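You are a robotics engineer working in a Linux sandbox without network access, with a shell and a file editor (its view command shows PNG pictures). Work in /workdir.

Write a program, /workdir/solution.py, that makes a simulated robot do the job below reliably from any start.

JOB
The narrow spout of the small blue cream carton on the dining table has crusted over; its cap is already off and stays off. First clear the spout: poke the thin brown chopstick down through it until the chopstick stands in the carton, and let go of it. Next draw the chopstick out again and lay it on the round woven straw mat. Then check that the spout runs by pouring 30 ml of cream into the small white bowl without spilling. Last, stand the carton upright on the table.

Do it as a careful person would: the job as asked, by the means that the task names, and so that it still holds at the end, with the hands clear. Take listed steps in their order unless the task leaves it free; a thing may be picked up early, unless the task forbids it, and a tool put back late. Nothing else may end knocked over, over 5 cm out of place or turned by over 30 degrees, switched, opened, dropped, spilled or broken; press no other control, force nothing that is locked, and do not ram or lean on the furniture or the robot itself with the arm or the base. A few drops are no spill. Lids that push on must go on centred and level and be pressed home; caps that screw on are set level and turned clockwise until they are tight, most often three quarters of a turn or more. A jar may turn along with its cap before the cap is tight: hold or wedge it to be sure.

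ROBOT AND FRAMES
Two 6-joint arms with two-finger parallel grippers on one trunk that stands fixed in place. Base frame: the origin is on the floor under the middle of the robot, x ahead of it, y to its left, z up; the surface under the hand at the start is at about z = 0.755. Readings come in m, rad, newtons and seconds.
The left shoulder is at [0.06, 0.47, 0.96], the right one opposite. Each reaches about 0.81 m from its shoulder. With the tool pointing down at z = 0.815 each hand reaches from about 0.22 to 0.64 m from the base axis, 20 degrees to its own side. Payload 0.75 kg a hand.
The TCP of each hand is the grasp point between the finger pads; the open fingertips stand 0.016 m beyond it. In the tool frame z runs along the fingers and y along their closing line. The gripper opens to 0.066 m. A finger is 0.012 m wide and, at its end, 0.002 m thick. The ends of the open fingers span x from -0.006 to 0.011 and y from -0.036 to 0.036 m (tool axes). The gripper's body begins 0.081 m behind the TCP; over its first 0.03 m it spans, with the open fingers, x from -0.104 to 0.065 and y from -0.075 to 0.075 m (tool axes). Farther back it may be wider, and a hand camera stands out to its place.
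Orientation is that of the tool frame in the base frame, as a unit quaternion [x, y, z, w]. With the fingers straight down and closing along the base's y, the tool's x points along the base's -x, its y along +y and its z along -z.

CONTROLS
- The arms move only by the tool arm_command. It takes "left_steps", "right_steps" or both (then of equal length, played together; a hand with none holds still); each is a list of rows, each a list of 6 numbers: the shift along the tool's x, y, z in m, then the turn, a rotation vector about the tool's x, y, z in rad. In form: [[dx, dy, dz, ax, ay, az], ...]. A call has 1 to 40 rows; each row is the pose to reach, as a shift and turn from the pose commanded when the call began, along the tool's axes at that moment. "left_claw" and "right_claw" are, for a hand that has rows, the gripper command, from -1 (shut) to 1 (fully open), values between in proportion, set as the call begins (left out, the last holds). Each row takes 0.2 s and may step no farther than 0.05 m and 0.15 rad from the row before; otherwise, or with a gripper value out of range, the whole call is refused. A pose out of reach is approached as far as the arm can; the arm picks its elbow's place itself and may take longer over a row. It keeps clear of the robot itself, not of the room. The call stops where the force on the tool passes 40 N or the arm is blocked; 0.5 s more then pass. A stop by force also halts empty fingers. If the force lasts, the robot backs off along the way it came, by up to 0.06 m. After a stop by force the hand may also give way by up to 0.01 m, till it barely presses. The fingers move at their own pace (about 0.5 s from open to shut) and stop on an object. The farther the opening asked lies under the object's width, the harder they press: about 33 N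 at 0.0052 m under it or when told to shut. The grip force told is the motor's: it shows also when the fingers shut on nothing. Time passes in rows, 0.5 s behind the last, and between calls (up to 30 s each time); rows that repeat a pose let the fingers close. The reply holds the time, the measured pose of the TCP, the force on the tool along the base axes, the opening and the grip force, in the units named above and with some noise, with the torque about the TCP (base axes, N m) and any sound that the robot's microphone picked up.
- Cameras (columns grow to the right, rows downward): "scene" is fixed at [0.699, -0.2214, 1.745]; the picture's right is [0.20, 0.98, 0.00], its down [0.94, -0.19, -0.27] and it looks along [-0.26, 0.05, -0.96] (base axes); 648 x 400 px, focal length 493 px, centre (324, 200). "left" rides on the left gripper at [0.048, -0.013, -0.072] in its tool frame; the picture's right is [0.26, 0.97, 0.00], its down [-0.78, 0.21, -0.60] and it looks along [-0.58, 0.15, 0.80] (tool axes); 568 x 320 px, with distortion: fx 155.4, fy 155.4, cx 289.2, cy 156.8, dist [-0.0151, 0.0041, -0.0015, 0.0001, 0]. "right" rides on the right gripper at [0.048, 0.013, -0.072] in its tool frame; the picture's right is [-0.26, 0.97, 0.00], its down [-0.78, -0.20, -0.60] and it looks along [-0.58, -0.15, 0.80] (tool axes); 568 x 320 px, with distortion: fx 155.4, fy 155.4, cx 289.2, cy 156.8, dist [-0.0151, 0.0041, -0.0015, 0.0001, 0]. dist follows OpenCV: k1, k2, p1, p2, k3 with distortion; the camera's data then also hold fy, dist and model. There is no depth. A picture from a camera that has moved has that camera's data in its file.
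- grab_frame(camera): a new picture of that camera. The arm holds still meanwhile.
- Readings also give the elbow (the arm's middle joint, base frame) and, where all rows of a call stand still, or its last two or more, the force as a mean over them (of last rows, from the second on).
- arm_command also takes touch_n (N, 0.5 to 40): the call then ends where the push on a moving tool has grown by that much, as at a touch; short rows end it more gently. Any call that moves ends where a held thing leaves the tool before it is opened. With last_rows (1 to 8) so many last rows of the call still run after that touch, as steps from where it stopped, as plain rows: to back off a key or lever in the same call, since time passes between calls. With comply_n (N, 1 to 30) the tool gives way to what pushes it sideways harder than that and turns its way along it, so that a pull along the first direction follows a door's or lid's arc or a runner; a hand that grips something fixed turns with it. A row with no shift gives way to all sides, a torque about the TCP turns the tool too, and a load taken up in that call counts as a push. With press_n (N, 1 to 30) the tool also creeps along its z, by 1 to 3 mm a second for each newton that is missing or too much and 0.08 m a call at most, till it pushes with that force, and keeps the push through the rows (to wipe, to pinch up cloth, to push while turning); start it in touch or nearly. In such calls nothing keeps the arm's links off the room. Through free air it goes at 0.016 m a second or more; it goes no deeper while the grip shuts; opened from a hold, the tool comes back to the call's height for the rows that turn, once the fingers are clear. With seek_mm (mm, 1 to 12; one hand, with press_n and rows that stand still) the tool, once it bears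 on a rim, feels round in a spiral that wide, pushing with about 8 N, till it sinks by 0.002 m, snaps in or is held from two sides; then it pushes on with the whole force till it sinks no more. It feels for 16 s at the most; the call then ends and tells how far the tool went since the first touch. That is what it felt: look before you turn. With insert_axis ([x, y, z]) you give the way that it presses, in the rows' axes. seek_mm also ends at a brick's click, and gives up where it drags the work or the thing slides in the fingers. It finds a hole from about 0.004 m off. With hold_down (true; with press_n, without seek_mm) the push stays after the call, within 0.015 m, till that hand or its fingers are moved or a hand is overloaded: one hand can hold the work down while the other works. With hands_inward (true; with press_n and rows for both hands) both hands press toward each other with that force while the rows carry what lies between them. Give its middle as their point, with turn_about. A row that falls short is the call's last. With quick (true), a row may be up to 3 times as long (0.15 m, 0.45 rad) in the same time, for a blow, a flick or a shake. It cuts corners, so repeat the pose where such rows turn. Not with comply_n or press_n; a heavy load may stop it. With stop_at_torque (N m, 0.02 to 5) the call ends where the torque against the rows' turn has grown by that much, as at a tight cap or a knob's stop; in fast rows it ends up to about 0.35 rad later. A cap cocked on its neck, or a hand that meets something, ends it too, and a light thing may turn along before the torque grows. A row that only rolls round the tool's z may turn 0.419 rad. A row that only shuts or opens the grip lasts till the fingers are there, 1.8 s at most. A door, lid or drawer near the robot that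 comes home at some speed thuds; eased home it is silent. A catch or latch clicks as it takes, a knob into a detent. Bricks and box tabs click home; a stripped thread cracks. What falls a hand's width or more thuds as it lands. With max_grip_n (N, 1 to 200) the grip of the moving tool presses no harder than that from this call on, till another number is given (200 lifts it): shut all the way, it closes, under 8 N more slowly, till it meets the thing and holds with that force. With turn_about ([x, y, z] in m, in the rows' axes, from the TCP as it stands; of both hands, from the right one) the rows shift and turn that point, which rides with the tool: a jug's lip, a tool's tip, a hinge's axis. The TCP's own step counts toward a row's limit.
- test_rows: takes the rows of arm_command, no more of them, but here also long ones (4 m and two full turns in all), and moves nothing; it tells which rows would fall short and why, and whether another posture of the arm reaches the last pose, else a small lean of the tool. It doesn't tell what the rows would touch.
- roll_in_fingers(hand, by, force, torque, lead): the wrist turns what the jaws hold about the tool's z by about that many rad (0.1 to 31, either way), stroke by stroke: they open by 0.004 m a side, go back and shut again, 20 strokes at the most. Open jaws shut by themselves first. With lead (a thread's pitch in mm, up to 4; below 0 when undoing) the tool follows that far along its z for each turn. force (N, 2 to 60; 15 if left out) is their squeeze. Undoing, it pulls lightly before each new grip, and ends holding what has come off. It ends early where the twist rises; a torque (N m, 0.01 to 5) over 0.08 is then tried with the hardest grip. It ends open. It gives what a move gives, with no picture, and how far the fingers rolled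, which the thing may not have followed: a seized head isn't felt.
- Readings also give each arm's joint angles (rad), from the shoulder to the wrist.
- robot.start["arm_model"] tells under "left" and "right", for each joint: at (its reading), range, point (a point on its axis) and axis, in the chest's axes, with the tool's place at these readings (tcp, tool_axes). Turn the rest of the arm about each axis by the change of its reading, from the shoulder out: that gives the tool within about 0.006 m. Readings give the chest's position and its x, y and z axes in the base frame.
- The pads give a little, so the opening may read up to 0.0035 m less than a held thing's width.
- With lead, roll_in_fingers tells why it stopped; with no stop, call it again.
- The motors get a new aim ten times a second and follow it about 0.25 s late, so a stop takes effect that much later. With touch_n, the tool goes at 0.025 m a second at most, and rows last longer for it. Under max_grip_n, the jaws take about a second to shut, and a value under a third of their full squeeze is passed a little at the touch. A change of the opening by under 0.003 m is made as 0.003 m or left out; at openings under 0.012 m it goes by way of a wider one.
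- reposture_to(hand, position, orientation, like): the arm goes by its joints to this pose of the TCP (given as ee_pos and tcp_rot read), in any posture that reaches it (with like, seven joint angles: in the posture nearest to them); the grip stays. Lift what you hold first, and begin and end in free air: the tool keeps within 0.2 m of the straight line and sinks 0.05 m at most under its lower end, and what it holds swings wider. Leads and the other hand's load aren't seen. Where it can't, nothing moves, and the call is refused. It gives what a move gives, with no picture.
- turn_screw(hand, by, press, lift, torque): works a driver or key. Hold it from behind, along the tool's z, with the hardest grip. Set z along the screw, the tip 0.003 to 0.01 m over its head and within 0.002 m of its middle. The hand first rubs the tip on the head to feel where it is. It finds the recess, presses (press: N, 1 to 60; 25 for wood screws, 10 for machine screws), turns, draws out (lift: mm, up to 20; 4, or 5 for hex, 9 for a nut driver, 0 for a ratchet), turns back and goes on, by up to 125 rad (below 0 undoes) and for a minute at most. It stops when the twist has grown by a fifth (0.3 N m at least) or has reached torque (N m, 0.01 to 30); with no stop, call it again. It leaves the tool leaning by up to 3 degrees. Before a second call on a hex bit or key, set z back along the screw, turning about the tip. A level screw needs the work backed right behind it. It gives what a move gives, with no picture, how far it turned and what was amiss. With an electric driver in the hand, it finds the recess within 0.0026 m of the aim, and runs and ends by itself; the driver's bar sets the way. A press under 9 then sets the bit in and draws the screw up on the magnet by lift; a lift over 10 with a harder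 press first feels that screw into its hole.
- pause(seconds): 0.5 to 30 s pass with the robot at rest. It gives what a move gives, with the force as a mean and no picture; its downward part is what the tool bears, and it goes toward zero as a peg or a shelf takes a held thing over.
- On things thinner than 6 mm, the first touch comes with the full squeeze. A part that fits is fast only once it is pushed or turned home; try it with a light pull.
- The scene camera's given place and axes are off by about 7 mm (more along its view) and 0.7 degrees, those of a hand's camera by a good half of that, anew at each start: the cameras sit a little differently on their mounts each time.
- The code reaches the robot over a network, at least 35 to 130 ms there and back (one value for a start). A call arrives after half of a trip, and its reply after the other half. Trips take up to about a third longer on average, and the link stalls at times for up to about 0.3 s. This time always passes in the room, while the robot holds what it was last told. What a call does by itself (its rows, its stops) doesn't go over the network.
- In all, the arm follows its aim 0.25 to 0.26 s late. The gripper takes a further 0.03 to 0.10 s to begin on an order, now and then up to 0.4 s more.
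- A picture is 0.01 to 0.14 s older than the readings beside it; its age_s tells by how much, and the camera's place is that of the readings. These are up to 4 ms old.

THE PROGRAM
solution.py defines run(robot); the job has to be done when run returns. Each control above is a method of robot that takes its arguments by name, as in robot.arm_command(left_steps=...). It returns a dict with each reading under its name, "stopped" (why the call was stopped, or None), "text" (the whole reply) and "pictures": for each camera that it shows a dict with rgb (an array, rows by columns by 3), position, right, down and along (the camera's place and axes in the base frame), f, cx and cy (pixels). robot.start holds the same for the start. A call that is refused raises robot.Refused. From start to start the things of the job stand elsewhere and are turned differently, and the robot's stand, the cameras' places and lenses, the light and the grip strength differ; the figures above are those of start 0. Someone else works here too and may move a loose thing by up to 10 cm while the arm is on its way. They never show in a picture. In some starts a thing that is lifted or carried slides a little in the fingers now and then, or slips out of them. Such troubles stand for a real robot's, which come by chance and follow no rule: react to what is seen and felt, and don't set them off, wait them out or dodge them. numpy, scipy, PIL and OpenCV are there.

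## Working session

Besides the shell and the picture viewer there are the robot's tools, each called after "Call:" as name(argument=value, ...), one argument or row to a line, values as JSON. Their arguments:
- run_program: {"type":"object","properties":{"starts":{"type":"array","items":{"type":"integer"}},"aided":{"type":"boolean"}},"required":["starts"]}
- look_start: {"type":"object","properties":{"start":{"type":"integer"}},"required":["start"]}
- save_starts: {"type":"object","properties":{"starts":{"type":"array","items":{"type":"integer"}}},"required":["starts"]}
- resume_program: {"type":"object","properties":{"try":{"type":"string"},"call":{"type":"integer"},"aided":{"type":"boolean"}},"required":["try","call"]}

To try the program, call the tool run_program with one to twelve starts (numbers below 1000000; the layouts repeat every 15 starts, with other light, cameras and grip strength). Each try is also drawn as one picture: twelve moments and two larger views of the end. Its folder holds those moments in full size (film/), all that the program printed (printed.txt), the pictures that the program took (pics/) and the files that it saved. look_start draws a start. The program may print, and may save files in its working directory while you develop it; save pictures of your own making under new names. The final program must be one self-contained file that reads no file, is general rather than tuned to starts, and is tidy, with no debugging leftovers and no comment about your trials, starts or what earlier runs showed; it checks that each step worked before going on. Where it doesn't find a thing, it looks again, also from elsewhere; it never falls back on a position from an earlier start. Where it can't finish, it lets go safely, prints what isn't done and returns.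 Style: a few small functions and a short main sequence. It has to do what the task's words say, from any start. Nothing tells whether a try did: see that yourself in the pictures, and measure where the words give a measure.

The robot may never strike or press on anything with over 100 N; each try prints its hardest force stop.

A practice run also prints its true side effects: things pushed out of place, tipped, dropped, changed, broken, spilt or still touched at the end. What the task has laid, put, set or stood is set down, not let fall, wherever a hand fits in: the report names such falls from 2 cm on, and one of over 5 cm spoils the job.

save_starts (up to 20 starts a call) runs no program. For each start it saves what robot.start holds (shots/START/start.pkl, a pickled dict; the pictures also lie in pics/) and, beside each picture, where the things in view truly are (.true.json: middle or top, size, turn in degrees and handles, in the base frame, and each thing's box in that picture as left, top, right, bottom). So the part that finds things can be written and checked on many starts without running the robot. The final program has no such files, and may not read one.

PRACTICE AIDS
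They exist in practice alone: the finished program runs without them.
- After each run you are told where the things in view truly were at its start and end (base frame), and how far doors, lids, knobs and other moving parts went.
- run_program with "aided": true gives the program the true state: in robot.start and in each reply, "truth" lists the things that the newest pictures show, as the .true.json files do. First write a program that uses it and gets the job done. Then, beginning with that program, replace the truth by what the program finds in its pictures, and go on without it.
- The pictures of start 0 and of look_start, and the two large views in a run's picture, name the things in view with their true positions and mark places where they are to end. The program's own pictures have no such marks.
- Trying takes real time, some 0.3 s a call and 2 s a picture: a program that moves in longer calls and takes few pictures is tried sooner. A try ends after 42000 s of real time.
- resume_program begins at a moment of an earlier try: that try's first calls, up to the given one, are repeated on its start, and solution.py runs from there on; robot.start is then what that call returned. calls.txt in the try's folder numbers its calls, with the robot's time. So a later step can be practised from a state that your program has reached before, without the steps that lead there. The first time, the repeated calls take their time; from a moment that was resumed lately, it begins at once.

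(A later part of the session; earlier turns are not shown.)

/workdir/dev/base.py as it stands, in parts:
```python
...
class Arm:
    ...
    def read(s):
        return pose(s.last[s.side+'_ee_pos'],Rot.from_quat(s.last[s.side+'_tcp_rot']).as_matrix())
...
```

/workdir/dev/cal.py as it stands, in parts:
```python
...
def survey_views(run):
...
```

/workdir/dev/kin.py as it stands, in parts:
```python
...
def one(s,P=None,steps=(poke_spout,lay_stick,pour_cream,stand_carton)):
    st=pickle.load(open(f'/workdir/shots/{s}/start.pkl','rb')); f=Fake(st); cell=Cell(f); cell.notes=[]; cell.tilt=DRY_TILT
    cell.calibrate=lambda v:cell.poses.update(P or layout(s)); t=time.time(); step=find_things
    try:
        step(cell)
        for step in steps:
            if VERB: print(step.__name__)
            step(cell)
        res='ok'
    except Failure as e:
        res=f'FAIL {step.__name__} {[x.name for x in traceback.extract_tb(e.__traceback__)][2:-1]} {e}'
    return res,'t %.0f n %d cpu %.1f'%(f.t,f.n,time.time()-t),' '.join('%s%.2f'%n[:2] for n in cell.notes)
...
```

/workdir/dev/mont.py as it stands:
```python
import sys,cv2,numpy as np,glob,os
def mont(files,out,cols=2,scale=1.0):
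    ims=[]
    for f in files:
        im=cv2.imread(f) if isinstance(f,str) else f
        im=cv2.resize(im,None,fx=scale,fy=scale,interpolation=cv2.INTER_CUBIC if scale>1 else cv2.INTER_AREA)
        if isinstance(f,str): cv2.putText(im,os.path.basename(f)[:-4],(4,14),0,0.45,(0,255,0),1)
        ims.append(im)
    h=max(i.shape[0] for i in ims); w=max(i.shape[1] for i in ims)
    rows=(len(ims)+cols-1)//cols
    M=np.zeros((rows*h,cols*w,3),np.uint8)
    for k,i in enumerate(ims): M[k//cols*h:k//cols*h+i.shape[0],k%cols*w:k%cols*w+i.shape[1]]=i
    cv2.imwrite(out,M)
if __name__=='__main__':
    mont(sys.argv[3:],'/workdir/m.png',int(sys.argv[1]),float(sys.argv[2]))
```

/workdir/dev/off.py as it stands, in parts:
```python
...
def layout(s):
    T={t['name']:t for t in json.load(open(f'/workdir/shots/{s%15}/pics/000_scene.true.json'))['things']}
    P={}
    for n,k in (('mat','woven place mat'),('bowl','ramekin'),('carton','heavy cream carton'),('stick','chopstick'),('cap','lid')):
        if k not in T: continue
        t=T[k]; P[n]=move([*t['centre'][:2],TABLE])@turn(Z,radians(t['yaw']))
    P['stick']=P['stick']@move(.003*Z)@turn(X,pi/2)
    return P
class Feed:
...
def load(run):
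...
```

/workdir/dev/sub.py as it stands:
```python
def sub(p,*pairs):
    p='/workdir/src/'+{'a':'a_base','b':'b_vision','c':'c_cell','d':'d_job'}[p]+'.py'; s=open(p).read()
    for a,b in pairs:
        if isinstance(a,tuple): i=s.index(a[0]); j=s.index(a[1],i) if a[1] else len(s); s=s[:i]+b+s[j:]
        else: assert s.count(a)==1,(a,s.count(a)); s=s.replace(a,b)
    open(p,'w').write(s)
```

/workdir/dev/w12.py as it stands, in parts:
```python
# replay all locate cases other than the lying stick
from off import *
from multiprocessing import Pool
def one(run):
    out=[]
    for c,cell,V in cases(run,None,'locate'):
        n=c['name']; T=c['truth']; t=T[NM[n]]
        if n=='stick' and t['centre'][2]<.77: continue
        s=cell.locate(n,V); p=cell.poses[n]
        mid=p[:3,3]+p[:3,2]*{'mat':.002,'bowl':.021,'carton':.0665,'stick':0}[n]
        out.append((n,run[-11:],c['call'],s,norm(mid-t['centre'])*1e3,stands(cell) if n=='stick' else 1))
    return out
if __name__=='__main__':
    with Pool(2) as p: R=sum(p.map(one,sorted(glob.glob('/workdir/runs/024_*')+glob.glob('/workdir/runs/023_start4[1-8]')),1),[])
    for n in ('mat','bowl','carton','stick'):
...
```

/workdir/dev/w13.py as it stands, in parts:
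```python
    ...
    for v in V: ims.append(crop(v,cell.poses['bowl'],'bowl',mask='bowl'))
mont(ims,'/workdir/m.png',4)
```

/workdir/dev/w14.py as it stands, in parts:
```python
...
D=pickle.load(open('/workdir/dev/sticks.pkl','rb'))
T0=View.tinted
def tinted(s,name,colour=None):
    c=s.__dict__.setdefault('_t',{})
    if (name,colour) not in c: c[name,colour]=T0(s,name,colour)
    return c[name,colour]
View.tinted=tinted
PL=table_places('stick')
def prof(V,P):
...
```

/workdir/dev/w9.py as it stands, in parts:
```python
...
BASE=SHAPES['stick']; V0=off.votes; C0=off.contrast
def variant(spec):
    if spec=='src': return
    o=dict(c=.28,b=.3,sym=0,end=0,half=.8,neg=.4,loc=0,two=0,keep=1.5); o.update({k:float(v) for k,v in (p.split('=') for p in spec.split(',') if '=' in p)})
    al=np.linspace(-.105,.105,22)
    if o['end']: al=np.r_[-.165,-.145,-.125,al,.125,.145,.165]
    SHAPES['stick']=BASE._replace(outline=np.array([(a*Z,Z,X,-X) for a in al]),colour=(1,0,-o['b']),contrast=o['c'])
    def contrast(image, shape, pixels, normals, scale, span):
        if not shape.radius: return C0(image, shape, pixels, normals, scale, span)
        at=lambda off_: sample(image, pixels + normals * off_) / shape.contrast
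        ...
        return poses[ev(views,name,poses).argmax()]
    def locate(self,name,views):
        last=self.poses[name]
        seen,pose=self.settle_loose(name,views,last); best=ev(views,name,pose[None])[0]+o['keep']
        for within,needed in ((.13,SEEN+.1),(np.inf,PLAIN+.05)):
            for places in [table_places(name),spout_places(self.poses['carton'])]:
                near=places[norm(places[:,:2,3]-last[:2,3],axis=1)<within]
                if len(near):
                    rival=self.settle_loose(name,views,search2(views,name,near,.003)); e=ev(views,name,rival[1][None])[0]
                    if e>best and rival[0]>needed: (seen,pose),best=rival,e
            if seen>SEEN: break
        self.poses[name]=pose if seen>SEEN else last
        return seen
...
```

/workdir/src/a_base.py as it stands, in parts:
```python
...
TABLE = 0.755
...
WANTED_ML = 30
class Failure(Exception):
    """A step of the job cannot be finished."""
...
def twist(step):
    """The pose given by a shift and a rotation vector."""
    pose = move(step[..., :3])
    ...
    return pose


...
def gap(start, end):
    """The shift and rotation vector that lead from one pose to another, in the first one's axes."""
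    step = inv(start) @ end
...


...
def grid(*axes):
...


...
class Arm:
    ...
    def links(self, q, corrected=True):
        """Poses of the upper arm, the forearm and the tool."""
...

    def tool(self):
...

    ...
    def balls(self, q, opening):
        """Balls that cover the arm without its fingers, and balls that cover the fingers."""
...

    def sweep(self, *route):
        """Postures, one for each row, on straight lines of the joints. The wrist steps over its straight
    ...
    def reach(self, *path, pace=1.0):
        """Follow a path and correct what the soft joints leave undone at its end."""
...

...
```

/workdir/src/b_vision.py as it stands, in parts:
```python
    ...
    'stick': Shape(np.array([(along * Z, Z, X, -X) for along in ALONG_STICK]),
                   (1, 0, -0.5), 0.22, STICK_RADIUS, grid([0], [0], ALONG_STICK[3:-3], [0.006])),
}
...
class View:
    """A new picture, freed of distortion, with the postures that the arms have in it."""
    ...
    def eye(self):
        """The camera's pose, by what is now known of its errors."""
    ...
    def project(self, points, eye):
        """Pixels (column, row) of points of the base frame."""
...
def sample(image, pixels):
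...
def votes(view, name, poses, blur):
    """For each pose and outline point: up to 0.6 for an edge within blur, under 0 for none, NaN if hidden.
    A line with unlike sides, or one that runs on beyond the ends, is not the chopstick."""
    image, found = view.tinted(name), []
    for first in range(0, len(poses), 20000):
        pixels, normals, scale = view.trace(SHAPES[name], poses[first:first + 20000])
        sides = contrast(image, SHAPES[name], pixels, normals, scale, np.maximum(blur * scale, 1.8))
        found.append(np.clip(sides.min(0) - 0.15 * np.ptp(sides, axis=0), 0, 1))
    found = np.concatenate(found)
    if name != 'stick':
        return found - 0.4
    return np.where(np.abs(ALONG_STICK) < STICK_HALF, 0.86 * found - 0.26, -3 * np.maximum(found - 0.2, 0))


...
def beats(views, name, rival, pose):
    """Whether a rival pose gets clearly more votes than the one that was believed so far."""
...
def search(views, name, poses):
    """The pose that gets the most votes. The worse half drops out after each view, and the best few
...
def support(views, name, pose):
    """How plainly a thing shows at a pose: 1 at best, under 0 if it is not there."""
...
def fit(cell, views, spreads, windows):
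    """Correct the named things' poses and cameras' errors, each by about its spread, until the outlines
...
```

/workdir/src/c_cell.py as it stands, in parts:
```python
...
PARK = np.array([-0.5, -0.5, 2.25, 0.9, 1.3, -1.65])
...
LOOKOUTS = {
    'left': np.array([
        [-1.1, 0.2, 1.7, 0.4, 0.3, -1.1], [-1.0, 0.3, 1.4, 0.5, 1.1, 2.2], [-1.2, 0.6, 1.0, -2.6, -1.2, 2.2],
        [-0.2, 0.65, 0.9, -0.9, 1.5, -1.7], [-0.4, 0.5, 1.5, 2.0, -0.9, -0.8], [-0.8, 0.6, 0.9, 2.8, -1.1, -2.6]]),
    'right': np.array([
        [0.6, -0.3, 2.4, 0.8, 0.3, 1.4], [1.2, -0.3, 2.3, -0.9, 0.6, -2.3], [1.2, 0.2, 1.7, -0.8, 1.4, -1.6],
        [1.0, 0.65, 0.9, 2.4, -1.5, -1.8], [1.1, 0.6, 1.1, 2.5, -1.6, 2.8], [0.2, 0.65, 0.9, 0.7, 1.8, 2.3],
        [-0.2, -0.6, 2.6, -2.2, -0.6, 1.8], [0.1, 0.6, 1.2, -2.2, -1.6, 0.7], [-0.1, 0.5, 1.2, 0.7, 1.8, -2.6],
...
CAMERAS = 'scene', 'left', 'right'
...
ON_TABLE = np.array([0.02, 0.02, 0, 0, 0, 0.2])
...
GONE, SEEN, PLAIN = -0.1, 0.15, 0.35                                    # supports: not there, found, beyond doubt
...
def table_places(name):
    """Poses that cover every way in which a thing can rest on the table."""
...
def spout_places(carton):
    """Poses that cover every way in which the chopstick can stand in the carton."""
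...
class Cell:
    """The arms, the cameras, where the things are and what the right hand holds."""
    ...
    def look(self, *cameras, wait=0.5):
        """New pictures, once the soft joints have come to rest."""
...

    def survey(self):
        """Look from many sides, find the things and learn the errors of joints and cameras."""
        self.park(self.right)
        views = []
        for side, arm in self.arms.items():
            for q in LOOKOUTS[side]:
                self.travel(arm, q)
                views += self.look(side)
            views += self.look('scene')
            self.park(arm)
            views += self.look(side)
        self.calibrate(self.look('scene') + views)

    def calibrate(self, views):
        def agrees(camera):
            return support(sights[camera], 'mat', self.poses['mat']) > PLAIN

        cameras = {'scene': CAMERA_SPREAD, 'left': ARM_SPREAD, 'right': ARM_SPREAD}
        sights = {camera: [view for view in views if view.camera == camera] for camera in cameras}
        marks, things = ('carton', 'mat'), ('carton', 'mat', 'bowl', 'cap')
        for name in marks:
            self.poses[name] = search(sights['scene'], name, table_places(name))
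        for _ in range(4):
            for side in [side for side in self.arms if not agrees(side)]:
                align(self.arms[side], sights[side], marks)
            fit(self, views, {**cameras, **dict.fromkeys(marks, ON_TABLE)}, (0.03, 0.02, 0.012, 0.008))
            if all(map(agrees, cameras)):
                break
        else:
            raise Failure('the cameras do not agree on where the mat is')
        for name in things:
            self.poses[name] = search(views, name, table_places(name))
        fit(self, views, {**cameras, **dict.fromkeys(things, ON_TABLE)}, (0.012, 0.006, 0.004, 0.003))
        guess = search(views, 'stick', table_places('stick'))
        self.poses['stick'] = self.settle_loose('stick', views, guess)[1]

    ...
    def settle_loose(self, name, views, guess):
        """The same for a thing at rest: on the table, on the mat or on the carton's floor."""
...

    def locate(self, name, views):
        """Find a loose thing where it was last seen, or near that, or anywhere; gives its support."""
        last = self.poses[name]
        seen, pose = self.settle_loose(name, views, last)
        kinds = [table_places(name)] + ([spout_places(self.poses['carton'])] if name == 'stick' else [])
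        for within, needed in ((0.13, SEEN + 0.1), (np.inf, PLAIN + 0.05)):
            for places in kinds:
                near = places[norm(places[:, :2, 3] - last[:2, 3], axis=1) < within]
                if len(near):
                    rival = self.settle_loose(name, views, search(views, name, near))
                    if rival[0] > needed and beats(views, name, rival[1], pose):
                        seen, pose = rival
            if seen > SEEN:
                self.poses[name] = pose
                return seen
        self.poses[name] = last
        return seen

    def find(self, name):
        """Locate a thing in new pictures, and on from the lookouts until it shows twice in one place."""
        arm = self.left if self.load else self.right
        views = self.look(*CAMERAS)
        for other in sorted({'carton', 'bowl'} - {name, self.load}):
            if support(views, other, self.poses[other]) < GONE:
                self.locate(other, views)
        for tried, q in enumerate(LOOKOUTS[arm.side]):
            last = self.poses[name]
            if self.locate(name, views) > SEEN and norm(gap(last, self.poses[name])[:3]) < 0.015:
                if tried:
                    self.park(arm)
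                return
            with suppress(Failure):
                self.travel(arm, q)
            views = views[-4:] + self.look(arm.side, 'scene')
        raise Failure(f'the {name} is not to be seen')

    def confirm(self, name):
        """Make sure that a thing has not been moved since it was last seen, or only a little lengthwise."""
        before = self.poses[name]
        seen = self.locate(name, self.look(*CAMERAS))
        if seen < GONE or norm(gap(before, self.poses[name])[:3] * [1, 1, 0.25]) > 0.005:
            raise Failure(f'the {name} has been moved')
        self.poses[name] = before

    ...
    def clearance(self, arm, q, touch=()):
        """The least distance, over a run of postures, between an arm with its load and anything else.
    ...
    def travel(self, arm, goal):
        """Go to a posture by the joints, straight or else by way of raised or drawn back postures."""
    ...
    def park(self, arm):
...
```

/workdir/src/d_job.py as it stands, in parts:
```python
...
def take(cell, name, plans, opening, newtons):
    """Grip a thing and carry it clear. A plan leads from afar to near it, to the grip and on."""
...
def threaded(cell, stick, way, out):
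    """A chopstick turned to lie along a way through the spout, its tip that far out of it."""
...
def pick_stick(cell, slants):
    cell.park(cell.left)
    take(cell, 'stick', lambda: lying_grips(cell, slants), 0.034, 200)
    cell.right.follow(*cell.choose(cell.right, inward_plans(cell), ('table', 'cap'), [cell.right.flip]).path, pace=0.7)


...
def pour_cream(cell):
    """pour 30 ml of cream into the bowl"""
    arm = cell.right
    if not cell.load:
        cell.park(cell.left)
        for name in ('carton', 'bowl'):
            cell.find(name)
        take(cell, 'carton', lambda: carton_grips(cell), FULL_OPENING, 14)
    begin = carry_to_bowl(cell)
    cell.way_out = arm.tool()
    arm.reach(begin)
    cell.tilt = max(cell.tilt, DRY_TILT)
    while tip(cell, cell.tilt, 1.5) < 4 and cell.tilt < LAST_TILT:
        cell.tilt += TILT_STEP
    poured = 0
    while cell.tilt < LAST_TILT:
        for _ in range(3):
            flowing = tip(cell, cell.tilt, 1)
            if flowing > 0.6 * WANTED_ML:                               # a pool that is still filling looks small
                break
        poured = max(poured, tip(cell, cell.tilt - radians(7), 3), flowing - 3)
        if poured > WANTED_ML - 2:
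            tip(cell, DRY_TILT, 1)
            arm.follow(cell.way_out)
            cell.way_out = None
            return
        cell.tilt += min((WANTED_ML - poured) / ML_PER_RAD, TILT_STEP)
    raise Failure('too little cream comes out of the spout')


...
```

```bash
cd /workdir/dev && export OMP_NUM_THREADS=1 OPENBLAS_NUM_THREADS=1 && pkill -f w14.py; sed -i 's/for k in range(2):/for k in range(1):/' w14.py; nohup python w14.py > /tmp/w14.txt 2>&1 &
sleep 1; cd /workdir/dev; cat > w15.py <<'EOF'
# search for right lookouts that cover the near right part of the table
from cal import *
cell,V=survey_views('/workdir/runs/024_start55'); cell.poses={}
v=[w for w in V if w.camera=='right'][0]; arm=cell.right
xs,ys=np.arange(.28,.62,.02),np.arange(-.56,-.1,.02); G=grid(xs,ys,[TABLE])
def cover(q):
    v.postures['right']=(q,.034); eye=v.eye(); px=v.project(G,eye); d=(G-eye[:3,3])@eye[:3,2]
    vis=np.isfinite(sample(v.tinted('mat'),px))&(d>.02); r=norm(G-eye[:3,3],axis=1)
    return np.where(vis,np.clip(155*.003/np.maximum(r,.01)/1.3,0,1)**2,0)
rng=np.random.default_rng(1); C=[]
Q=rng.uniform([-.6,-.7,.95,-2.6,-1.6,-2.8],[1.2,.8,2.6,2.6,1.8,2.8],(60000,6)); Q=Q[np.abs(Q[:,4])>.3]
Tl=arm.links(Q)[2]; E=Tl@v.mount
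ok=(Tl[:,2,3]>1.0)&(E[:,2,3]<1.12)&(E[:,2,3]>.99)&(Tl[:,2,2]<-.5)&(E[:,2,2]<-.6)&(np.abs(E[:,0,3]-.4)<.15)&(np.abs(E[:,1,3]+.35)<.2)
for q in np.round(Q[ok][:400],1):
    b=np.vstack(arm.balls(q,.066))[7:]
    if (b[:,2]-b[:,3]).min()>.975: C.append((q,cover(q)))
print(ok.sum(),len(C)); have=np.zeros(len(G))
for k in range(3):
    q,c=max(C,key=lambda x:np.sqrt(have+x[1]).sum()); have=have+c; print(q,c.mean(),(have>.5).mean(),arm.links(q)[2][:3,3])
EOF
timeout 300 python w15.py
```

```text
294 224
[ 0.7  0.4  1.2 -0.2  1.6  0.8] 0.6299320052650077 0.75 [ 0.44 -0.2   1.01]
[-0.1 -0.2  2.   0.3  1.4 -0.9] 0.6028382016207623 0.9509803921568627 [ 0.35 -0.44  1.01]
[-0.3 -0.3  2.2  0.4  0.7  1.9] 0.5997592751352118 0.9730392156862745 [ 0.42 -0.53  1.01]
```

```bash
cd /workdir/dev && export OMP_NUM_THREADS=1 OPENBLAS_NUM_THREADS=1 && cat > w16.py <<'EOF'
from cal import *
cell,V=survey_views('/workdir/runs/024_start55'); cell.poses={}; arm=cell.right
L=[PARK,np.array([-0.1,-0.2,2.0,0.3,1.4,-0.9]),np.array([0.7,0.4,1.2,-0.2,1.6,0.8]),*LOOKOUTS['right'],PARK]
for a,b in zip(L,L[1:]):
    q=arm.sweep(a,b); B=np.concatenate(arm.balls(q,.066),1)[:,7:].reshape(-1,4); B=B[B[:,0]>.26]
    print(b,len(q),'low %.3f'%(B[:,2]-B[:,3]).min(),'clear %.3f'%cell.clearance(arm,q))
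EOF
python w16.py; sleep 420; cat /tmp/w14.txt
```

```text
[-0.1 -0.2  2.   0.3  1.4 -0.9] 7 low 0.980 clear 0.176
[ 0.7  0.4  1.2 -0.2  1.6  0.8] 9 low 0.984 clear 0.179
[ 0.6 -0.3  2.4  0.8  0.3  1.4] 16 low 0.949 clear 0.134
[ 1.2 -0.3  2.3 -0.9  0.6 -2.3] 45 low 0.933 clear 0.113
[ 1.2  0.2  1.7 -0.8  1.4 -1.6] 9 low 0.982 clear 0.164
[ 1.    0.65  0.9   2.4  -1.5  -1.8 ] 36 low 0.941 clear 0.121
[ 1.1  0.6  1.1  2.5 -1.6  2.8] 35 low 0.944 clear 0.141
[0.2  0.65 0.9  0.7  1.8  2.3 ] 28 low 0.949 clear 0.160
[-0.2 -0.6  2.6 -2.2 -0.6  1.8] 32 low 0.971 clear 0.156
[ 0.1  0.6  1.2 -2.2 -1.6  0.7] 15 low 0.963 clear 0.166
[-0.1  0.5  1.2  0.7  1.8 -2.6] 46 low 0.925 clear 0.175
[-0.2  0.5  1.4  1.   1.5 -1. ] 15 low 0.954 clear 0.204
[-0.5  -0.5   2.25  0.9   1.3  -1.65] 7 low 0.985 clear 0.232
149
```

```bash
cd /workdir/dev && export OMP_NUM_THREADS=1 OPENBLAS_NUM_THREADS=1 && cat > w17.py <<'EOF'
import pickle,numpy as np,warnings
warnings.simplefilter('ignore'); np.set_printoptions(precision=2,suppress=True,linewidth=180)
R=pickle.load(open('/workdir/dev/lines.pkl','rb'))
def score(p,col=0,c=.22,neg=.3,sym=.15,end=3,mode='pt',n0=6,cnt=1):
    s=p[:,col]/c; f=np.clip(s.min(1)-sym*np.ptp(s,axis=1),0,1); on=(f[:,3:-3]-neg)*.6/(1-neg)
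    if mode=='pt': b=-end*np.maximum(np.c_[f[:,:3],f[:,-3:]]-.2,0)
    else: b=-3*end*np.maximum(np.c_[np.nanmedian(f[:,:3],1),np.nanmedian(f[:,-3:],1)]-.1,0)
    e=np.nansum(on)+np.nansum(b); return e,e/.6/(np.isfinite(on).sum()+cnt*np.isfinite(b).sum()+n0)
def rep(**k):
    T=np.array([score(r['true'],**k) for r in R]); F=np.array([score(r['false'][0][1],**k) for r in R])
    print(str(k).ljust(52),'true s',np.percentile(T[:,1],[10,25,50]),'false s',np.percentile(F[:,1],[50,90,97,100]),'false e',np.percentile(F[:,0],[50,90,100]),'true e',np.percentile(T[:,0],[10,25,50]),'lost %d'%(F[:,0]>T[:,0]).sum(),'f>.3: %d, t>.3: %d'%((F[:,1]>.3).sum(),(T[:,1]>.3).sum()))
    return T,F
T,F=rep()
for k in (dict(cnt=0),dict(end=6),dict(mode='med'),dict(mode='med',end=5),dict(c=.28),dict(c=.28,neg=.35,cnt=0),dict(sym=.3),dict(col=1),dict(col=2),dict(n0=12,cnt=0)): rep(**k)
for r,t,f in zip(R,T,F):
    if f[1]>.3 or f[0]>t[0]+1.5: print(r['run'],r['call'],''.join(c[0] for c in r['cams']),'true',t,'false',f,r['false'][0][0][:2,3],r['false'][0][0][:2,2],np.isfinite(r['false'][0][1][:,0,0]).sum(1))
EOF
python w17.py
```

```text
{}                                                   true s [0.23 0.33 0.47] false s [0.17 0.33 0.4  0.61] false e [ 4.57  9.42 21.04] true e [ 4.42  7.33 12.27] lost 26 f>.3: 18, t>.3: 115
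{'cnt': 0}                                           true s [0.29 0.41 0.6 ] false s [0.21 0.4  0.48 0.72] false e [ 4.57  9.42 21.04] true e [ 4.42  7.33 12.27] lost 26 f>.3: 31, t>.3: 131
{'end': 6}                                           true s [0.23 0.33 0.47] false s [0.12 0.27 0.4  0.6 ] false e [ 2.7   8.19 18.63] true e [ 4.42  7.32 12.03] lost 20 f>.3: 14, t>.3: 115
{'mode': 'med'}                                      true s [0.26 0.36 0.56] false s [0.15 0.4  0.46 0.69] false e [ 3.53  8.57 18.59] true e [ 4.42  7.33 12.27] lost 23 f>.3: 22, t>.3: 126
{'mode': 'med', 'end': 5}                            true s [0.26 0.36 0.56] false s [0.09 0.4  0.46 0.69] false e [ 1.85  8.39 15.36] true e [ 4.38  7.33 12.27] lost 20 f>.3: 17, t>.3: 126
{'c': 0.28}                                          true s [0.17 0.24 0.42] false s [0.1  0.25 0.29 0.46] false e [ 2.64  6.31 10.89] true e [ 3.44  6.16 11.05] lost 11 f>.3: 3, t>.3: 102
{'c': 0.28, 'neg': 0.35, 'cnt': 0}                   true s [0.16 0.28 0.53] false s [0.07 0.27 0.34 0.53] false e [1.49 5.31 8.9 ] true e [ 2.99  5.33 10.62] lost 10 f>.3: 6, t>.3: 109
{'sym': 0.3}                                         true s [0.18 0.27 0.45] false s [0.16 0.31 0.39 0.61] false e [ 4.24  8.5  20.46] true e [ 3.73  6.44 11.68] lost 28 f>.3: 16, t>.3: 107
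{'col': 1}                                           true s [0.19 0.31 0.47] false s [0.19 0.38 0.52 0.52] false e [ 5.3  10.56 18.9 ] true e [ 4.05  7.09 12.03] lost 29 f>.3: 26, t>.3: 114
{'col': 2}                                           true s [0.   0.25 0.44] false s [0.15 0.39 0.62 0.62] false e [ 4.5  12.67 20.78] true e [ 0.04  4.79 11.05] lost 38 f>.3: 30, t>.3: 103
{'n0': 12, 'cnt': 0}                                 true s [0.24 0.33 0.51] false s [0.17 0.35 0.4  0.59] false e [ 4.57  9.42 21.04] true e [ 4.42  7.33 12.27] lost 26 f>.3: 22, t>.3: 118
021_start39 81 rsl true [7.64 0.33] false [12.12  0.61] [0.34 0.25] [ 0.01 -1.  ] [ 0 25  2]
021_start43 74 rsl true [7.81 0.48] false [8.12 0.4 ] [0.28 0.32] [ 1.   -0.01] [ 0 28  0]
021_start43 80 rsl true [2.52 0.25] false [8.18 0.4 ] [0.28 0.32] [ 1.   -0.01] [ 0 28  0]
021_start43 87 slr true [7.38 0.47] false [8.08 0.4 ] [0.28 0.32] [ 1.   -0.01] [28  0  0]
021_start43 93 rsl true [6.76 0.43] false [8.13 0.4 ] [0.28 0.32] [ 1.   -0.01] [ 0 28  0]
021_start43 100 rsl true [2.62 0.23] false [8.14 0.4 ] [0.28 0.32] [ 1.   -0.01] [ 0 28  0]
021_start43 107 slr true [7.17 0.46] false [8.14 0.4 ] [0.28 0.32] [ 1.   -0.01] [28  0  0]
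021_start43 113 rsl true [7.33 0.47] false [8.14 0.4 ] [0.28 0.32] [ 1.   -0.01] [ 0 28  0]
021_start43 120 rsl true [2.4 0.2] false [8.04 0.39] [0.28 0.32] [ 1.   -0.01] [ 0 28  0]
023_start35 70 slr true [16.04  0.62] false [9.9  0.34] [ 0.33 -0.25] [0. 1.] [28 12  2]
023_start35 182 slr true [27.07  0.67] false [9.83 0.34] [ 0.33 -0.25] [0. 1.] [28 12  2]
023_start41 70 slr true [10.92  0.57] false [6.36 0.32] [ 0.29 -0.23] [0.01 1.  ] [26  0  2]
023_start41 82 rsl true [12.96  0.57] false [6.13 0.32] [ 0.29 -0.28] [0.01 1.  ] [ 4 22  0]
023_start41 184 slr true [25.25  0.65] false [6.6  0.41] [ 0.29 -0.28] [0.01 1.  ] [22  0  0]
023_start42 83 rsl true [4.49 0.27] false [6.16 0.18] [ 0.38 -0.17] [0.02 1.  ] [ 7 22 22]
023_start43 76 rsl true [6.7  0.43] false [8.12 0.4 ] [0.28 0.32] [ 1.   -0.01] [ 0 28  0]
023_start43 83 rsl true [2.26 0.19] false [8.6  0.23] [0.4  0.04] [ 0.24 -0.97] [ 0 28 27]
023_start47 70 slr true [10.54  0.59] false [7.72 0.38] [ 0.31 -0.58] [-0. -1.] [28  0  0]
024_start41 70 slr true [-5.08 -0.26] false [4.57 0.21] [0.7 0.1] [0.08 1.  ] [26  5  0]
024_start41 76 slr true [-2.72 -0.11] false [7.67 0.23] [0.7 0.1] [0.08 1.  ] [25  5 21]
024_start41 83 slr true [-4.09 -0.17] false [1.23 0.03] [0.71 0.2 ] [0.05 1.  ] [26 15 24]
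024_start47 70 slr true [9.95 0.57] false [7.47 0.37] [ 0.3  -0.58] [-0. -1.] [28  0  0]
024_start51 101 slr true [17.53  0.61] false [11.11  0.32] [ 0.34 -0.27] [ 0.01 -1.  ] [25 16 10]
024_start55 95 slrrs true [10.4   0.25] false [12.32  0.22] [ 0.59 -0.17] [0.04 1.  ] [28  0 17 13 28]
024_start55 100 lrrsrs true [11.32  0.27] false [14.6   0.22] [ 0.59 -0.17] [0.04 1.  ] [ 0 17 13 28 17 28]
```

```bash
cd /workdir/dev && export OMP_NUM_THREADS=1 OPENBLAS_NUM_THREADS=1 && python - <<'EOF'
s=open('w17.py').read()
s=s.replace("n0=6,cnt=1)","n0=6,cnt=1,dz=.2)").replace("f[:,-3:]]-.2,0)","f[:,-3:]]-dz,0)")
s=s.replace("R=pickle.load(open('/workdir/dev/lines.pkl','rb'))","R=[r for r in pickle.load(open('/workdir/dev/lines.pkl','rb')) if r['run']!='024_start41']")
s=s[:s.index("T,F=rep()")]+"""
for k in (dict(c=.28),dict(c=.28,end=5),dict(c=.28,dz=.1),dict(c=.28,end=5,dz=.15),dict(c=.33,neg=.25,end=5,dz=.12),dict(c=.4,neg=.2,end=6,dz=.1),dict(c=.28,sym=0),dict(c=.28,neg=.25,end=5,dz=.15),dict(c=.28,cnt=0,end=5,dz=.15)): rep(**k)
"""
exec(s)
EOF
head -12 ../runs/024_start41/verbose.txt | cut -c1-170; python - <<'EOF'
import pickle,numpy as np
st,log,C=pickle.load(open('/workdir/runs/024_start41/log.pkl','rb'))
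for n,p in C[0]['poses'].items(): print(n,p[:3,3].round(3))
EOF
```

```text
{'c': 0.28}                                          true s [0.17 0.25 0.43] false s [0.09 0.25 0.29 0.46] false e [ 2.64  6.4  10.89] true e [ 3.64  6.19 11.06] lost 8 f>.3: 3, t>.3: 101
{'c': 0.28, 'end': 5}                                true s [0.17 0.25 0.43] false s [0.05 0.24 0.27 0.46] false e [ 1.51  5.27 10.2 ] true e [ 3.64  6.19 10.87] lost 7 f>.3: 1, t>.3: 101
{'c': 0.28, 'dz': 0.1}                               true s [0.17 0.25 0.43] false s [0.05 0.23 0.26 0.45] false e [1.47 5.39 9.11] true e [ 3.63  6.17 10.84] lost 6 f>.3: 3, t>.3: 100
{'c': 0.28, 'end': 5, 'dz': 0.15}                    true s [0.17 0.25 0.43] false s [0.04 0.22 0.26 0.45] false e [0.93 5.18 8.91] true e [ 3.64  6.19 10.77] lost 6 f>.3: 1, t>.3: 100
{'c': 0.33, 'neg': 0.25, 'end': 5, 'dz': 0.12}       true s [0.15 0.24 0.39] false s [0.03 0.19 0.21 0.36] false e [0.78 4.2  8.55] true e [ 3.26  5.8  10.2 ] lost 6 f>.3: 1, t>.3: 88
{'c': 0.4, 'neg': 0.2, 'end': 6, 'dz': 0.1}          true s [0.13 0.21 0.35] false s [0.02 0.14 0.19 0.28] false e [0.51 3.34 7.71] true e [2.75 5.04 8.88] lost 7 f>.3: 0, t>.3: 84
{'c': 0.28, 'sym': 0}                                true s [0.23 0.29 0.45] false s [0.1  0.26 0.3  0.46] false e [ 2.64  6.71 11.26] true e [ 4.29  7.16 11.58] lost 9 f>.3: 5, t>.3: 108
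{'c': 0.28, 'neg': 0.25, 'end': 5, 'dz': 0.15}       true s [0.2  0.27 0.44] false s [0.08 0.25 0.28 0.46] false e [ 1.77  6.27 12.41] true e [ 4.01  6.79 11.07] lost 8 f>.3: 1, t>.3: 105
{'c': 0.28, 'cnt': 0, 'end': 5, 'dz': 0.15}          true s [0.22 0.33 0.55] false s [0.05 0.28 0.31 0.53] false e [0.93 5.18 8.91] true e [ 3.64  6.19 10.77] lost 6 f>.3: 14, t>.3: 113
66 settle stick 0.73 [ 0.3627 -0.266   0.7556] z [0.45 0.89 0.  ] err [-0.  1. -2.] tilt 0
66 calibrate scene 0.96  left 0.89 [-0.9  0.3 -0.4  3.8  0.9 -0.1] right 0.98 [ 0.2  0.2  0.1 -0.1 -0.2 -4.9]
66 find_things DONE t 142
70 settle stick 0.66 [ 0.3613 -0.2631  0.7575] z [0.45 0.89 0.  ] err [-2.  4. -0.] tilt 0
71 choose right cost 0.00 q [ 0.69  0.37  1.6   0.    1.17 -0.32]
76 settle bowl -0.26 [ 0.649  -0.2946  0.755 ] z [0. 0. 1.] err [1. 2. 0.] tilt 0
76 settle bowl 0.02 [ 0.6698 -0.3751  0.755 ] z [0. 0. 1.] err [ 22. -78.   0.] tilt 0
76 settle bowl 0.13 [0.5771 0.1229 0.755 ] z [0. 0. 1.] err [-71. 420.   0.] tilt 0
76 settle stick 0.59 [ 0.3617 -0.2633  0.7573] z [0.45 0.89 0.  ] err [-1.  4. -1.] tilt 0
76 choose right cost 0.00 q [ 0.69  0.37  1.6   0.    1.17 -0.32]
83 settle stick 0.60 [ 0.3603 -0.2648  0.7577] z [0.45 0.89 0.  ] err [-3.  2. -0.] tilt 0
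89 take stick width 0.0044
carton [ 0.53  -0.147  0.755]
mat [0.563 0.146 0.755]
bowl [ 0.649 -0.296  0.755]
cap [ 0.502 -0.421  0.755]
stick [ 0.363 -0.266  0.756]
```

```bash
cd /workdir/dev && export OMP_NUM_THREADS=1 OPENBLAS_NUM_THREADS=1 && cat > e2.py <<'EOF'
exec(open('sub.py').read())
sub('b',("(1, 0, -0.5), 0.22,","(1, 0, -0.5), 0.28,"),
("-3 * np.maximum(found - 0.2, 0))","-5 * np.maximum(found - 0.15, 0))"),
("- 0.15 * np.ptp(sides","- 0.1 * np.ptp(sides"))
sub('c',
(("    def locate(self","    def confirm(self"),
'''    def locate(self, name, views):
        """Find a loose thing where it was last seen, or near that, or anywhere; gives its support."""
        last, anywhere = self.poses[name], table_places(name)
        seen, pose = self.settle_loose(name, views, last)
        rounds = [anywhere[norm(anywhere[:, :2, 3] - last[:2, 3], axis=1) < 0.13], anywhere]
        if name == 'stick':
            rounds.insert(int(last[2, 2] < 0.7), spout_places(self.poses['carton']))
        needed = SEEN
        for places in filter(len, rounds):
            rival = self.settle_loose(name, views, search(views, name, places))
            if rival[0] > needed and beats(views, name, rival[1], pose):
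                seen, pose = rival
            if seen > PLAIN - 0.1:
                break
            needed = PLAIN
        self.poses[name] = pose if seen > SEEN else last
        return seen

    def find(self, name, lookouts=0):
        """Locate a thing in new pictures, then from at least so many lookouts, until it shows twice in one place."""
        arm = self.left if self.load else self.right
        views = self.look(*CAMERAS)
        for other in sorted({'carton', 'bowl'} - {name, self.load}):
            if support(views, other, self.poses[other]) < GONE:
                self.locate(other, views)
        for tried, q in enumerate(LOOKOUTS[arm.side]):
            last = self.poses[name]
            if self.locate(name, views) > SEEN and norm(gap(last, self.poses[name])[:3]) < 0.015 and tried >= lookouts:
                if tried:
                    self.park(arm)
                return
            with suppress(Failure):
                self.travel(arm, q)
            views = views[1:][-3:]
            views = self.look('scene') + views + self.look(arm.side)
        raise Failure(f'the {name} is not to be seen')

'''),
("""            views = views[1:][-3:]
            views = self.look('scene') + views + self.look(arm.side)
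""","""            scene, hand = self.look('scene', arm.side)
            views = [scene, *views[1:][-3:], hand]
"""),
("""    'right': np.array([
        [0.6,""","""    'right': np.array([
        [-0.1, -0.2, 2.0, 0.3, 1.4, -0.9], [0.7, 0.4, 1.2, -0.2, 1.6, 0.8],
        [0.6,"""),
(("    def survey(self","    def calibrate("),
'''    def survey(self):
        """Look from many sides, find the things and learn the errors of joints and cameras. Of the fixed
        camera's pictures those are used in which the arms hide least."""
        scenes, views = self.look('scene'), []
        self.park(self.right)
        for side, arm in self.arms.items():
            for q in [*LOOKOUTS[side], PARK * arm.signs]:
                self.travel(arm, q)
                scene, hand = self.look('scene', side)
                scenes.append(scene)
                views.append(hand)
        self.calibrate(sorted(scenes, key=lambda scene: np.isnan(scene.tinted('mat')).sum())[:3] + views)

'''))
sub('d',
("""    cell.park(cell.left)
    take(cell, 'stick', lambda: lying_grips""","""    cell.park(cell.left)
    cell.find('stick', lookouts=2)
    take(cell, 'stick', lambda: lying_grips"""),
("""    for _ in range(4):
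        arm.reach(threaded(cell, cell.poses['stick'], Z, 0.012) @ inv(cell.hold), pace=0.6)
""","""    for share in (1, 0.6, 0.6, 0.6, 0.6):                               # small moves tend to overshoot
        step = gap(arm.tool(), threaded(cell, cell.poses['stick'], Z, 0.012) @ inv(cell.hold))
        arm.reach(arm.tool() @ twist(share * step), pace=0.6)
"""),
("if poured > WANTED_ML - 2:","if poured > WANTED_ML - 2.7:"))
EOF
python e2.py && python - <<'EOF'
s=open('/workdir/dev/w9.py').read()
s=s.replace("def variant(spec):","""T0=View.tinted
def tinted(s,name,colour=None):
    c=s.__dict__.setdefault('_t',{})
    if (name,colour) not in c: c[name,colour]=T0(s,name,colour)
    return c[name,colour]
View.tinted=tinted
def variant(spec):""")
open('/workdir/dev/w9.py','w').write(s)
EOF
nohup sh -c 'python w9.py src; python w12.py' > /tmp/w9.txt 2>&1 &
sleep 5; cat /tmp/w9.txt
```

```text
(no output)
```

Call:
save_starts(
  starts=[57,58,59,60,61,62,63,64,65,66,67,68,69,70,71,72,73,74,75,76],
)

```text
shots/57: start.pkl, pics/000_scene.true.json, pics/000_right.true.json, pics/000_left.true.json
shots/58: start.pkl, pics/000_scene.true.json, pics/000_right.true.json, pics/000_left.true.json
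shots/59: start.pkl, pics/000_scene.true.json, pics/000_right.true.json, pics/000_left.true.json
shots/60: start.pkl, pics/000_scene.true.json, pics/000_right.true.json, pics/000_left.true.json
shots/61: start.pkl, pics/000_scene.true.json, pics/000_right.true.json, pics/000_left.true.json
shots/62: start.pkl, pics/000_scene.true.json, pics/000_right.true.json, pics/000_left.true.json
shots/63: start.pkl, pics/000_scene.true.json, pics/000_right.true.json, pics/000_left.true.json
shots/64: start.pkl, pics/000_scene.true.json, pics/000_right.true.json, pics/000_left.true.json
shots/65: start.pkl, pics/000_scene.true.json, pics/000_right.true.json, pics/000_left.true.json
shots/66: start.pkl, pics/000_scene.true.json, pics/000_right.true.json, pics/000_left.true.json
shots/67: start.pkl, pics/000_scene.true.json, pics/000_right.true.json, pics/000_left.true.json
shots/68: start.pkl, pics/000_scene.true.json, pics/000_right.true.json, pics/000_left.true.json
shots/69: start.pkl, pics/000_scene.true.json, pics/000_right.true.json, pics/000_left.true.json
shots/70: start.pkl, pics/000_scene.true.json, pics/000_right.true.json, pics/000_left.true.json
shots/71: start.pkl, pics/000_scene.true.json, pics/000_right.true.json, pics/000_left.true.json
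shots/72: start.pkl, pics/000_scene.true.json, pics/000_right.true.json, pics/000_left.true.json
shots/73: start.pkl, pics/000_scene.true.json, pics/000_right.true.json, pics/000_left.true.json
shots/74: start.pkl, pics/000_scene.true.json, pics/000_right.true.json, pics/000_left.true.json
shots/75: start.pkl, pics/000_scene.true.json, pics/000_right.true.json, pics/000_left.true.json
shots/76: start.pkl, pics/000_scene.true.json, pics/000_right.true.json, pics/000_left.true.json
```

```bash
cd /workdir/dev && export OMP_NUM_THREADS=1 OPENBLAS_NUM_THREADS=1 && cat > w18.py <<'EOF'
from off import *
ims=[]
for s in range(57,77):
    st=pickle.load(open(f'/workdir/shots/{s}/start.pkl','rb')); f=Feed(st); f.r=st; cell=Cell(f); v=View(cell,'scene'); L=layout(s); out='%d cam %s'%(s,v.mount[:3,3])
    for n in ('carton','mat'):
        cell.poses[n]=search([v],n,table_places(n)); out+=' %s e%.0f'%(n,1e3*norm(cell.poses[n][:3,3]-L[n][:3,3]))
    fit(cell,[v],dict.fromkeys(('carton','mat'),ON_TABLE),(.008,.005,.003))
    out+=' support %.2f %.2f'%tuple(support([v],n,cell.poses[n]) for n in ('carton','mat'))
    im=cv2.resize(np.clip(v.rgb[...,::-1],0,255).astype(np.uint8),(324,200),interpolation=cv2.INTER_AREA); cv2.putText(im,str(s),(4,14),0,.5,(0,255,255),1); ims.append(im)
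    print(out,flush=True)
mont(ims,'/workdir/m.png',4)
EOF
timeout 500 python w18.py; cat /tmp/w9.txt
```

```text
57 cam [0.42 0.08 1.77] carton e16 mat e15 support 0.49 0.83
58 cam [ 0.67 -0.27  2.11] carton e14 mat e11 support 0.79 0.89
59 cam [ 0.7  -0.18  1.71] carton e8 mat e9 support 0.74 0.89
60 cam [0.51 0.   1.79] carton e5 mat e10 support 0.52 0.59
61 cam [0.54 0.25 1.7 ] carton e16 mat e13 support 0.54 0.59
62 cam [-0.24 -0.43  1.33] carton e9 mat e21 support 0.75 0.29
63 cam [0.98 0.31 1.39] carton e26 mat e13 support 0.56 0.41
64 cam [ 0.6  -0.15  1.73] carton e7 mat e16 support 0.84 0.89
65 cam [0.17 0.03 1.74] carton e1 mat e1 support 0.52 0.78
66 cam [0.45 0.13 1.71] carton e10 mat e14 support 0.69 0.78
67 cam [0.58 0.25 1.71] carton e13 mat e13 support 0.55 0.68
68 cam [0.63 0.48 1.44] carton e17 mat e12 support 0.74 0.52
69 cam [0.35 0.1  1.75] carton e9 mat e7 support 0.46 0.85
70 cam [0.85 0.33 1.44] carton e36 mat e28 support 0.66 0.66
71 cam [-0.21 -0.4   1.45] carton e3 mat e3 support 0.82 0.88
72 cam [0.61 0.19 1.75] carton e15 mat e13 support 0.67 0.66
73 cam [0.34 0.28 1.73] carton e5 mat e6 support 0.47 0.80
74 cam [0.38 0.16 1.69] carton e13 mat e15 support 0.38 0.85
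75 cam [0.41 0.15 1.75] carton e7 mat e3 support 0.45 0.56
76 cam [ 0.59 -0.13  1.73] carton e13 mat e14 support 0.88 0.31
src                                | true prior: right 152 along 1 wrong 1 none 4 | moved: right 146 along 4 wrong 1 none 7 | 317s [0.18 0.27 0.42]
     21t43/80:0.24  0.20~ 23t32/83:0.35X 0.35X 23t46/94:0.22~ 0.23~ 23t47/104:0.27  0.26~ 24t41/83:0.50  0.42~
mat 23 support [0.68 0.73 0.78] err [ 4.64 17.22 18.58] 1.0
    [('023_start41', 162, np.float64(0.84), 19), ('023_start41', 170, np.float64(0.75), 18)]
bowl 67 support [-0.28 -0.25  0.83] err [  5.08  74.21 142.62] 1.0
    [('023_start41', 76, np.float64(0.15), 128), ('023_start41', 131, np.float64(0.68), 98), ('023_start41', 170, np.float64(0.49), 143), ('023_start41', 192, np.float64(0.41), 18), ('023_start41', 198, np.float64(-0.24), 18), ('023_start41', 213, np.float64(-0.28), 18), ('023_start41', 217, np.float64(-0.28), 18), ('023_start41', 221, np.float64(-0.28), 18), ('023_start41', 225, np.float64(0.4), 104), ('023_start41', 232, np.float64(0.68), 19), ('023_start41', 239, np.float64(0.33), 19), ('023_start41', 246, np.float64(0.25), 19), ('024_start41', 76, np.float64(-0.26), 1), ('024_start41', 206, np.float64(0.02), 1), ('024_start41', 210, np.float64(0.02), 1), ('024_start47', 241, np.float64(0.83), 12)]
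carton 147 support [0.11 0.31 0.61] err [ 4.7  16.8  17.53] 1.0
    [('023_start41', 96, np.float64(0.11), 17), ('023_start41', 98, np.float64(0.71), 17), ('023_start41', 108, np.float64(0.13), 17), ('023_start41', 110, np.float64(0.72), 17), ('023_start41', 119, np.float64(0.14), 17), ('023_start41', 121, np.float64(0.72), 17), ('023_start41', 188, np.float64(0.86), 16), ('023_start41', 198, np.float64(0.78), 17), ('023_start41', 205, np.float64(0.57), 18), ('023_start41', 355, np.float64(0.54), 17)]
stick 73 support [0.01 0.2  0.44] err [  5.61  16.44 147.41] 0.9863013698630136
    [('023_start41', 131, np.float64(0.41), 17), ('023_start41', 135, np.float64(0.41), 17), ('023_start41', 141, np.float64(0.32), 16), ('023_start41', 148, np.float64(0.18), 17), ('023_start46', 174, np.float64(0.15), 6), ('024_start45', 198, np.float64(0.01), 6), ('024_start47', 168, np.float64(0.45), 15), ('024_start47', 174, np.float64(0.37), 147), ('024_start51', 169, np.float64(0.13), 4), ('024_start54', 176, np.float64(0.4), 13)]
```

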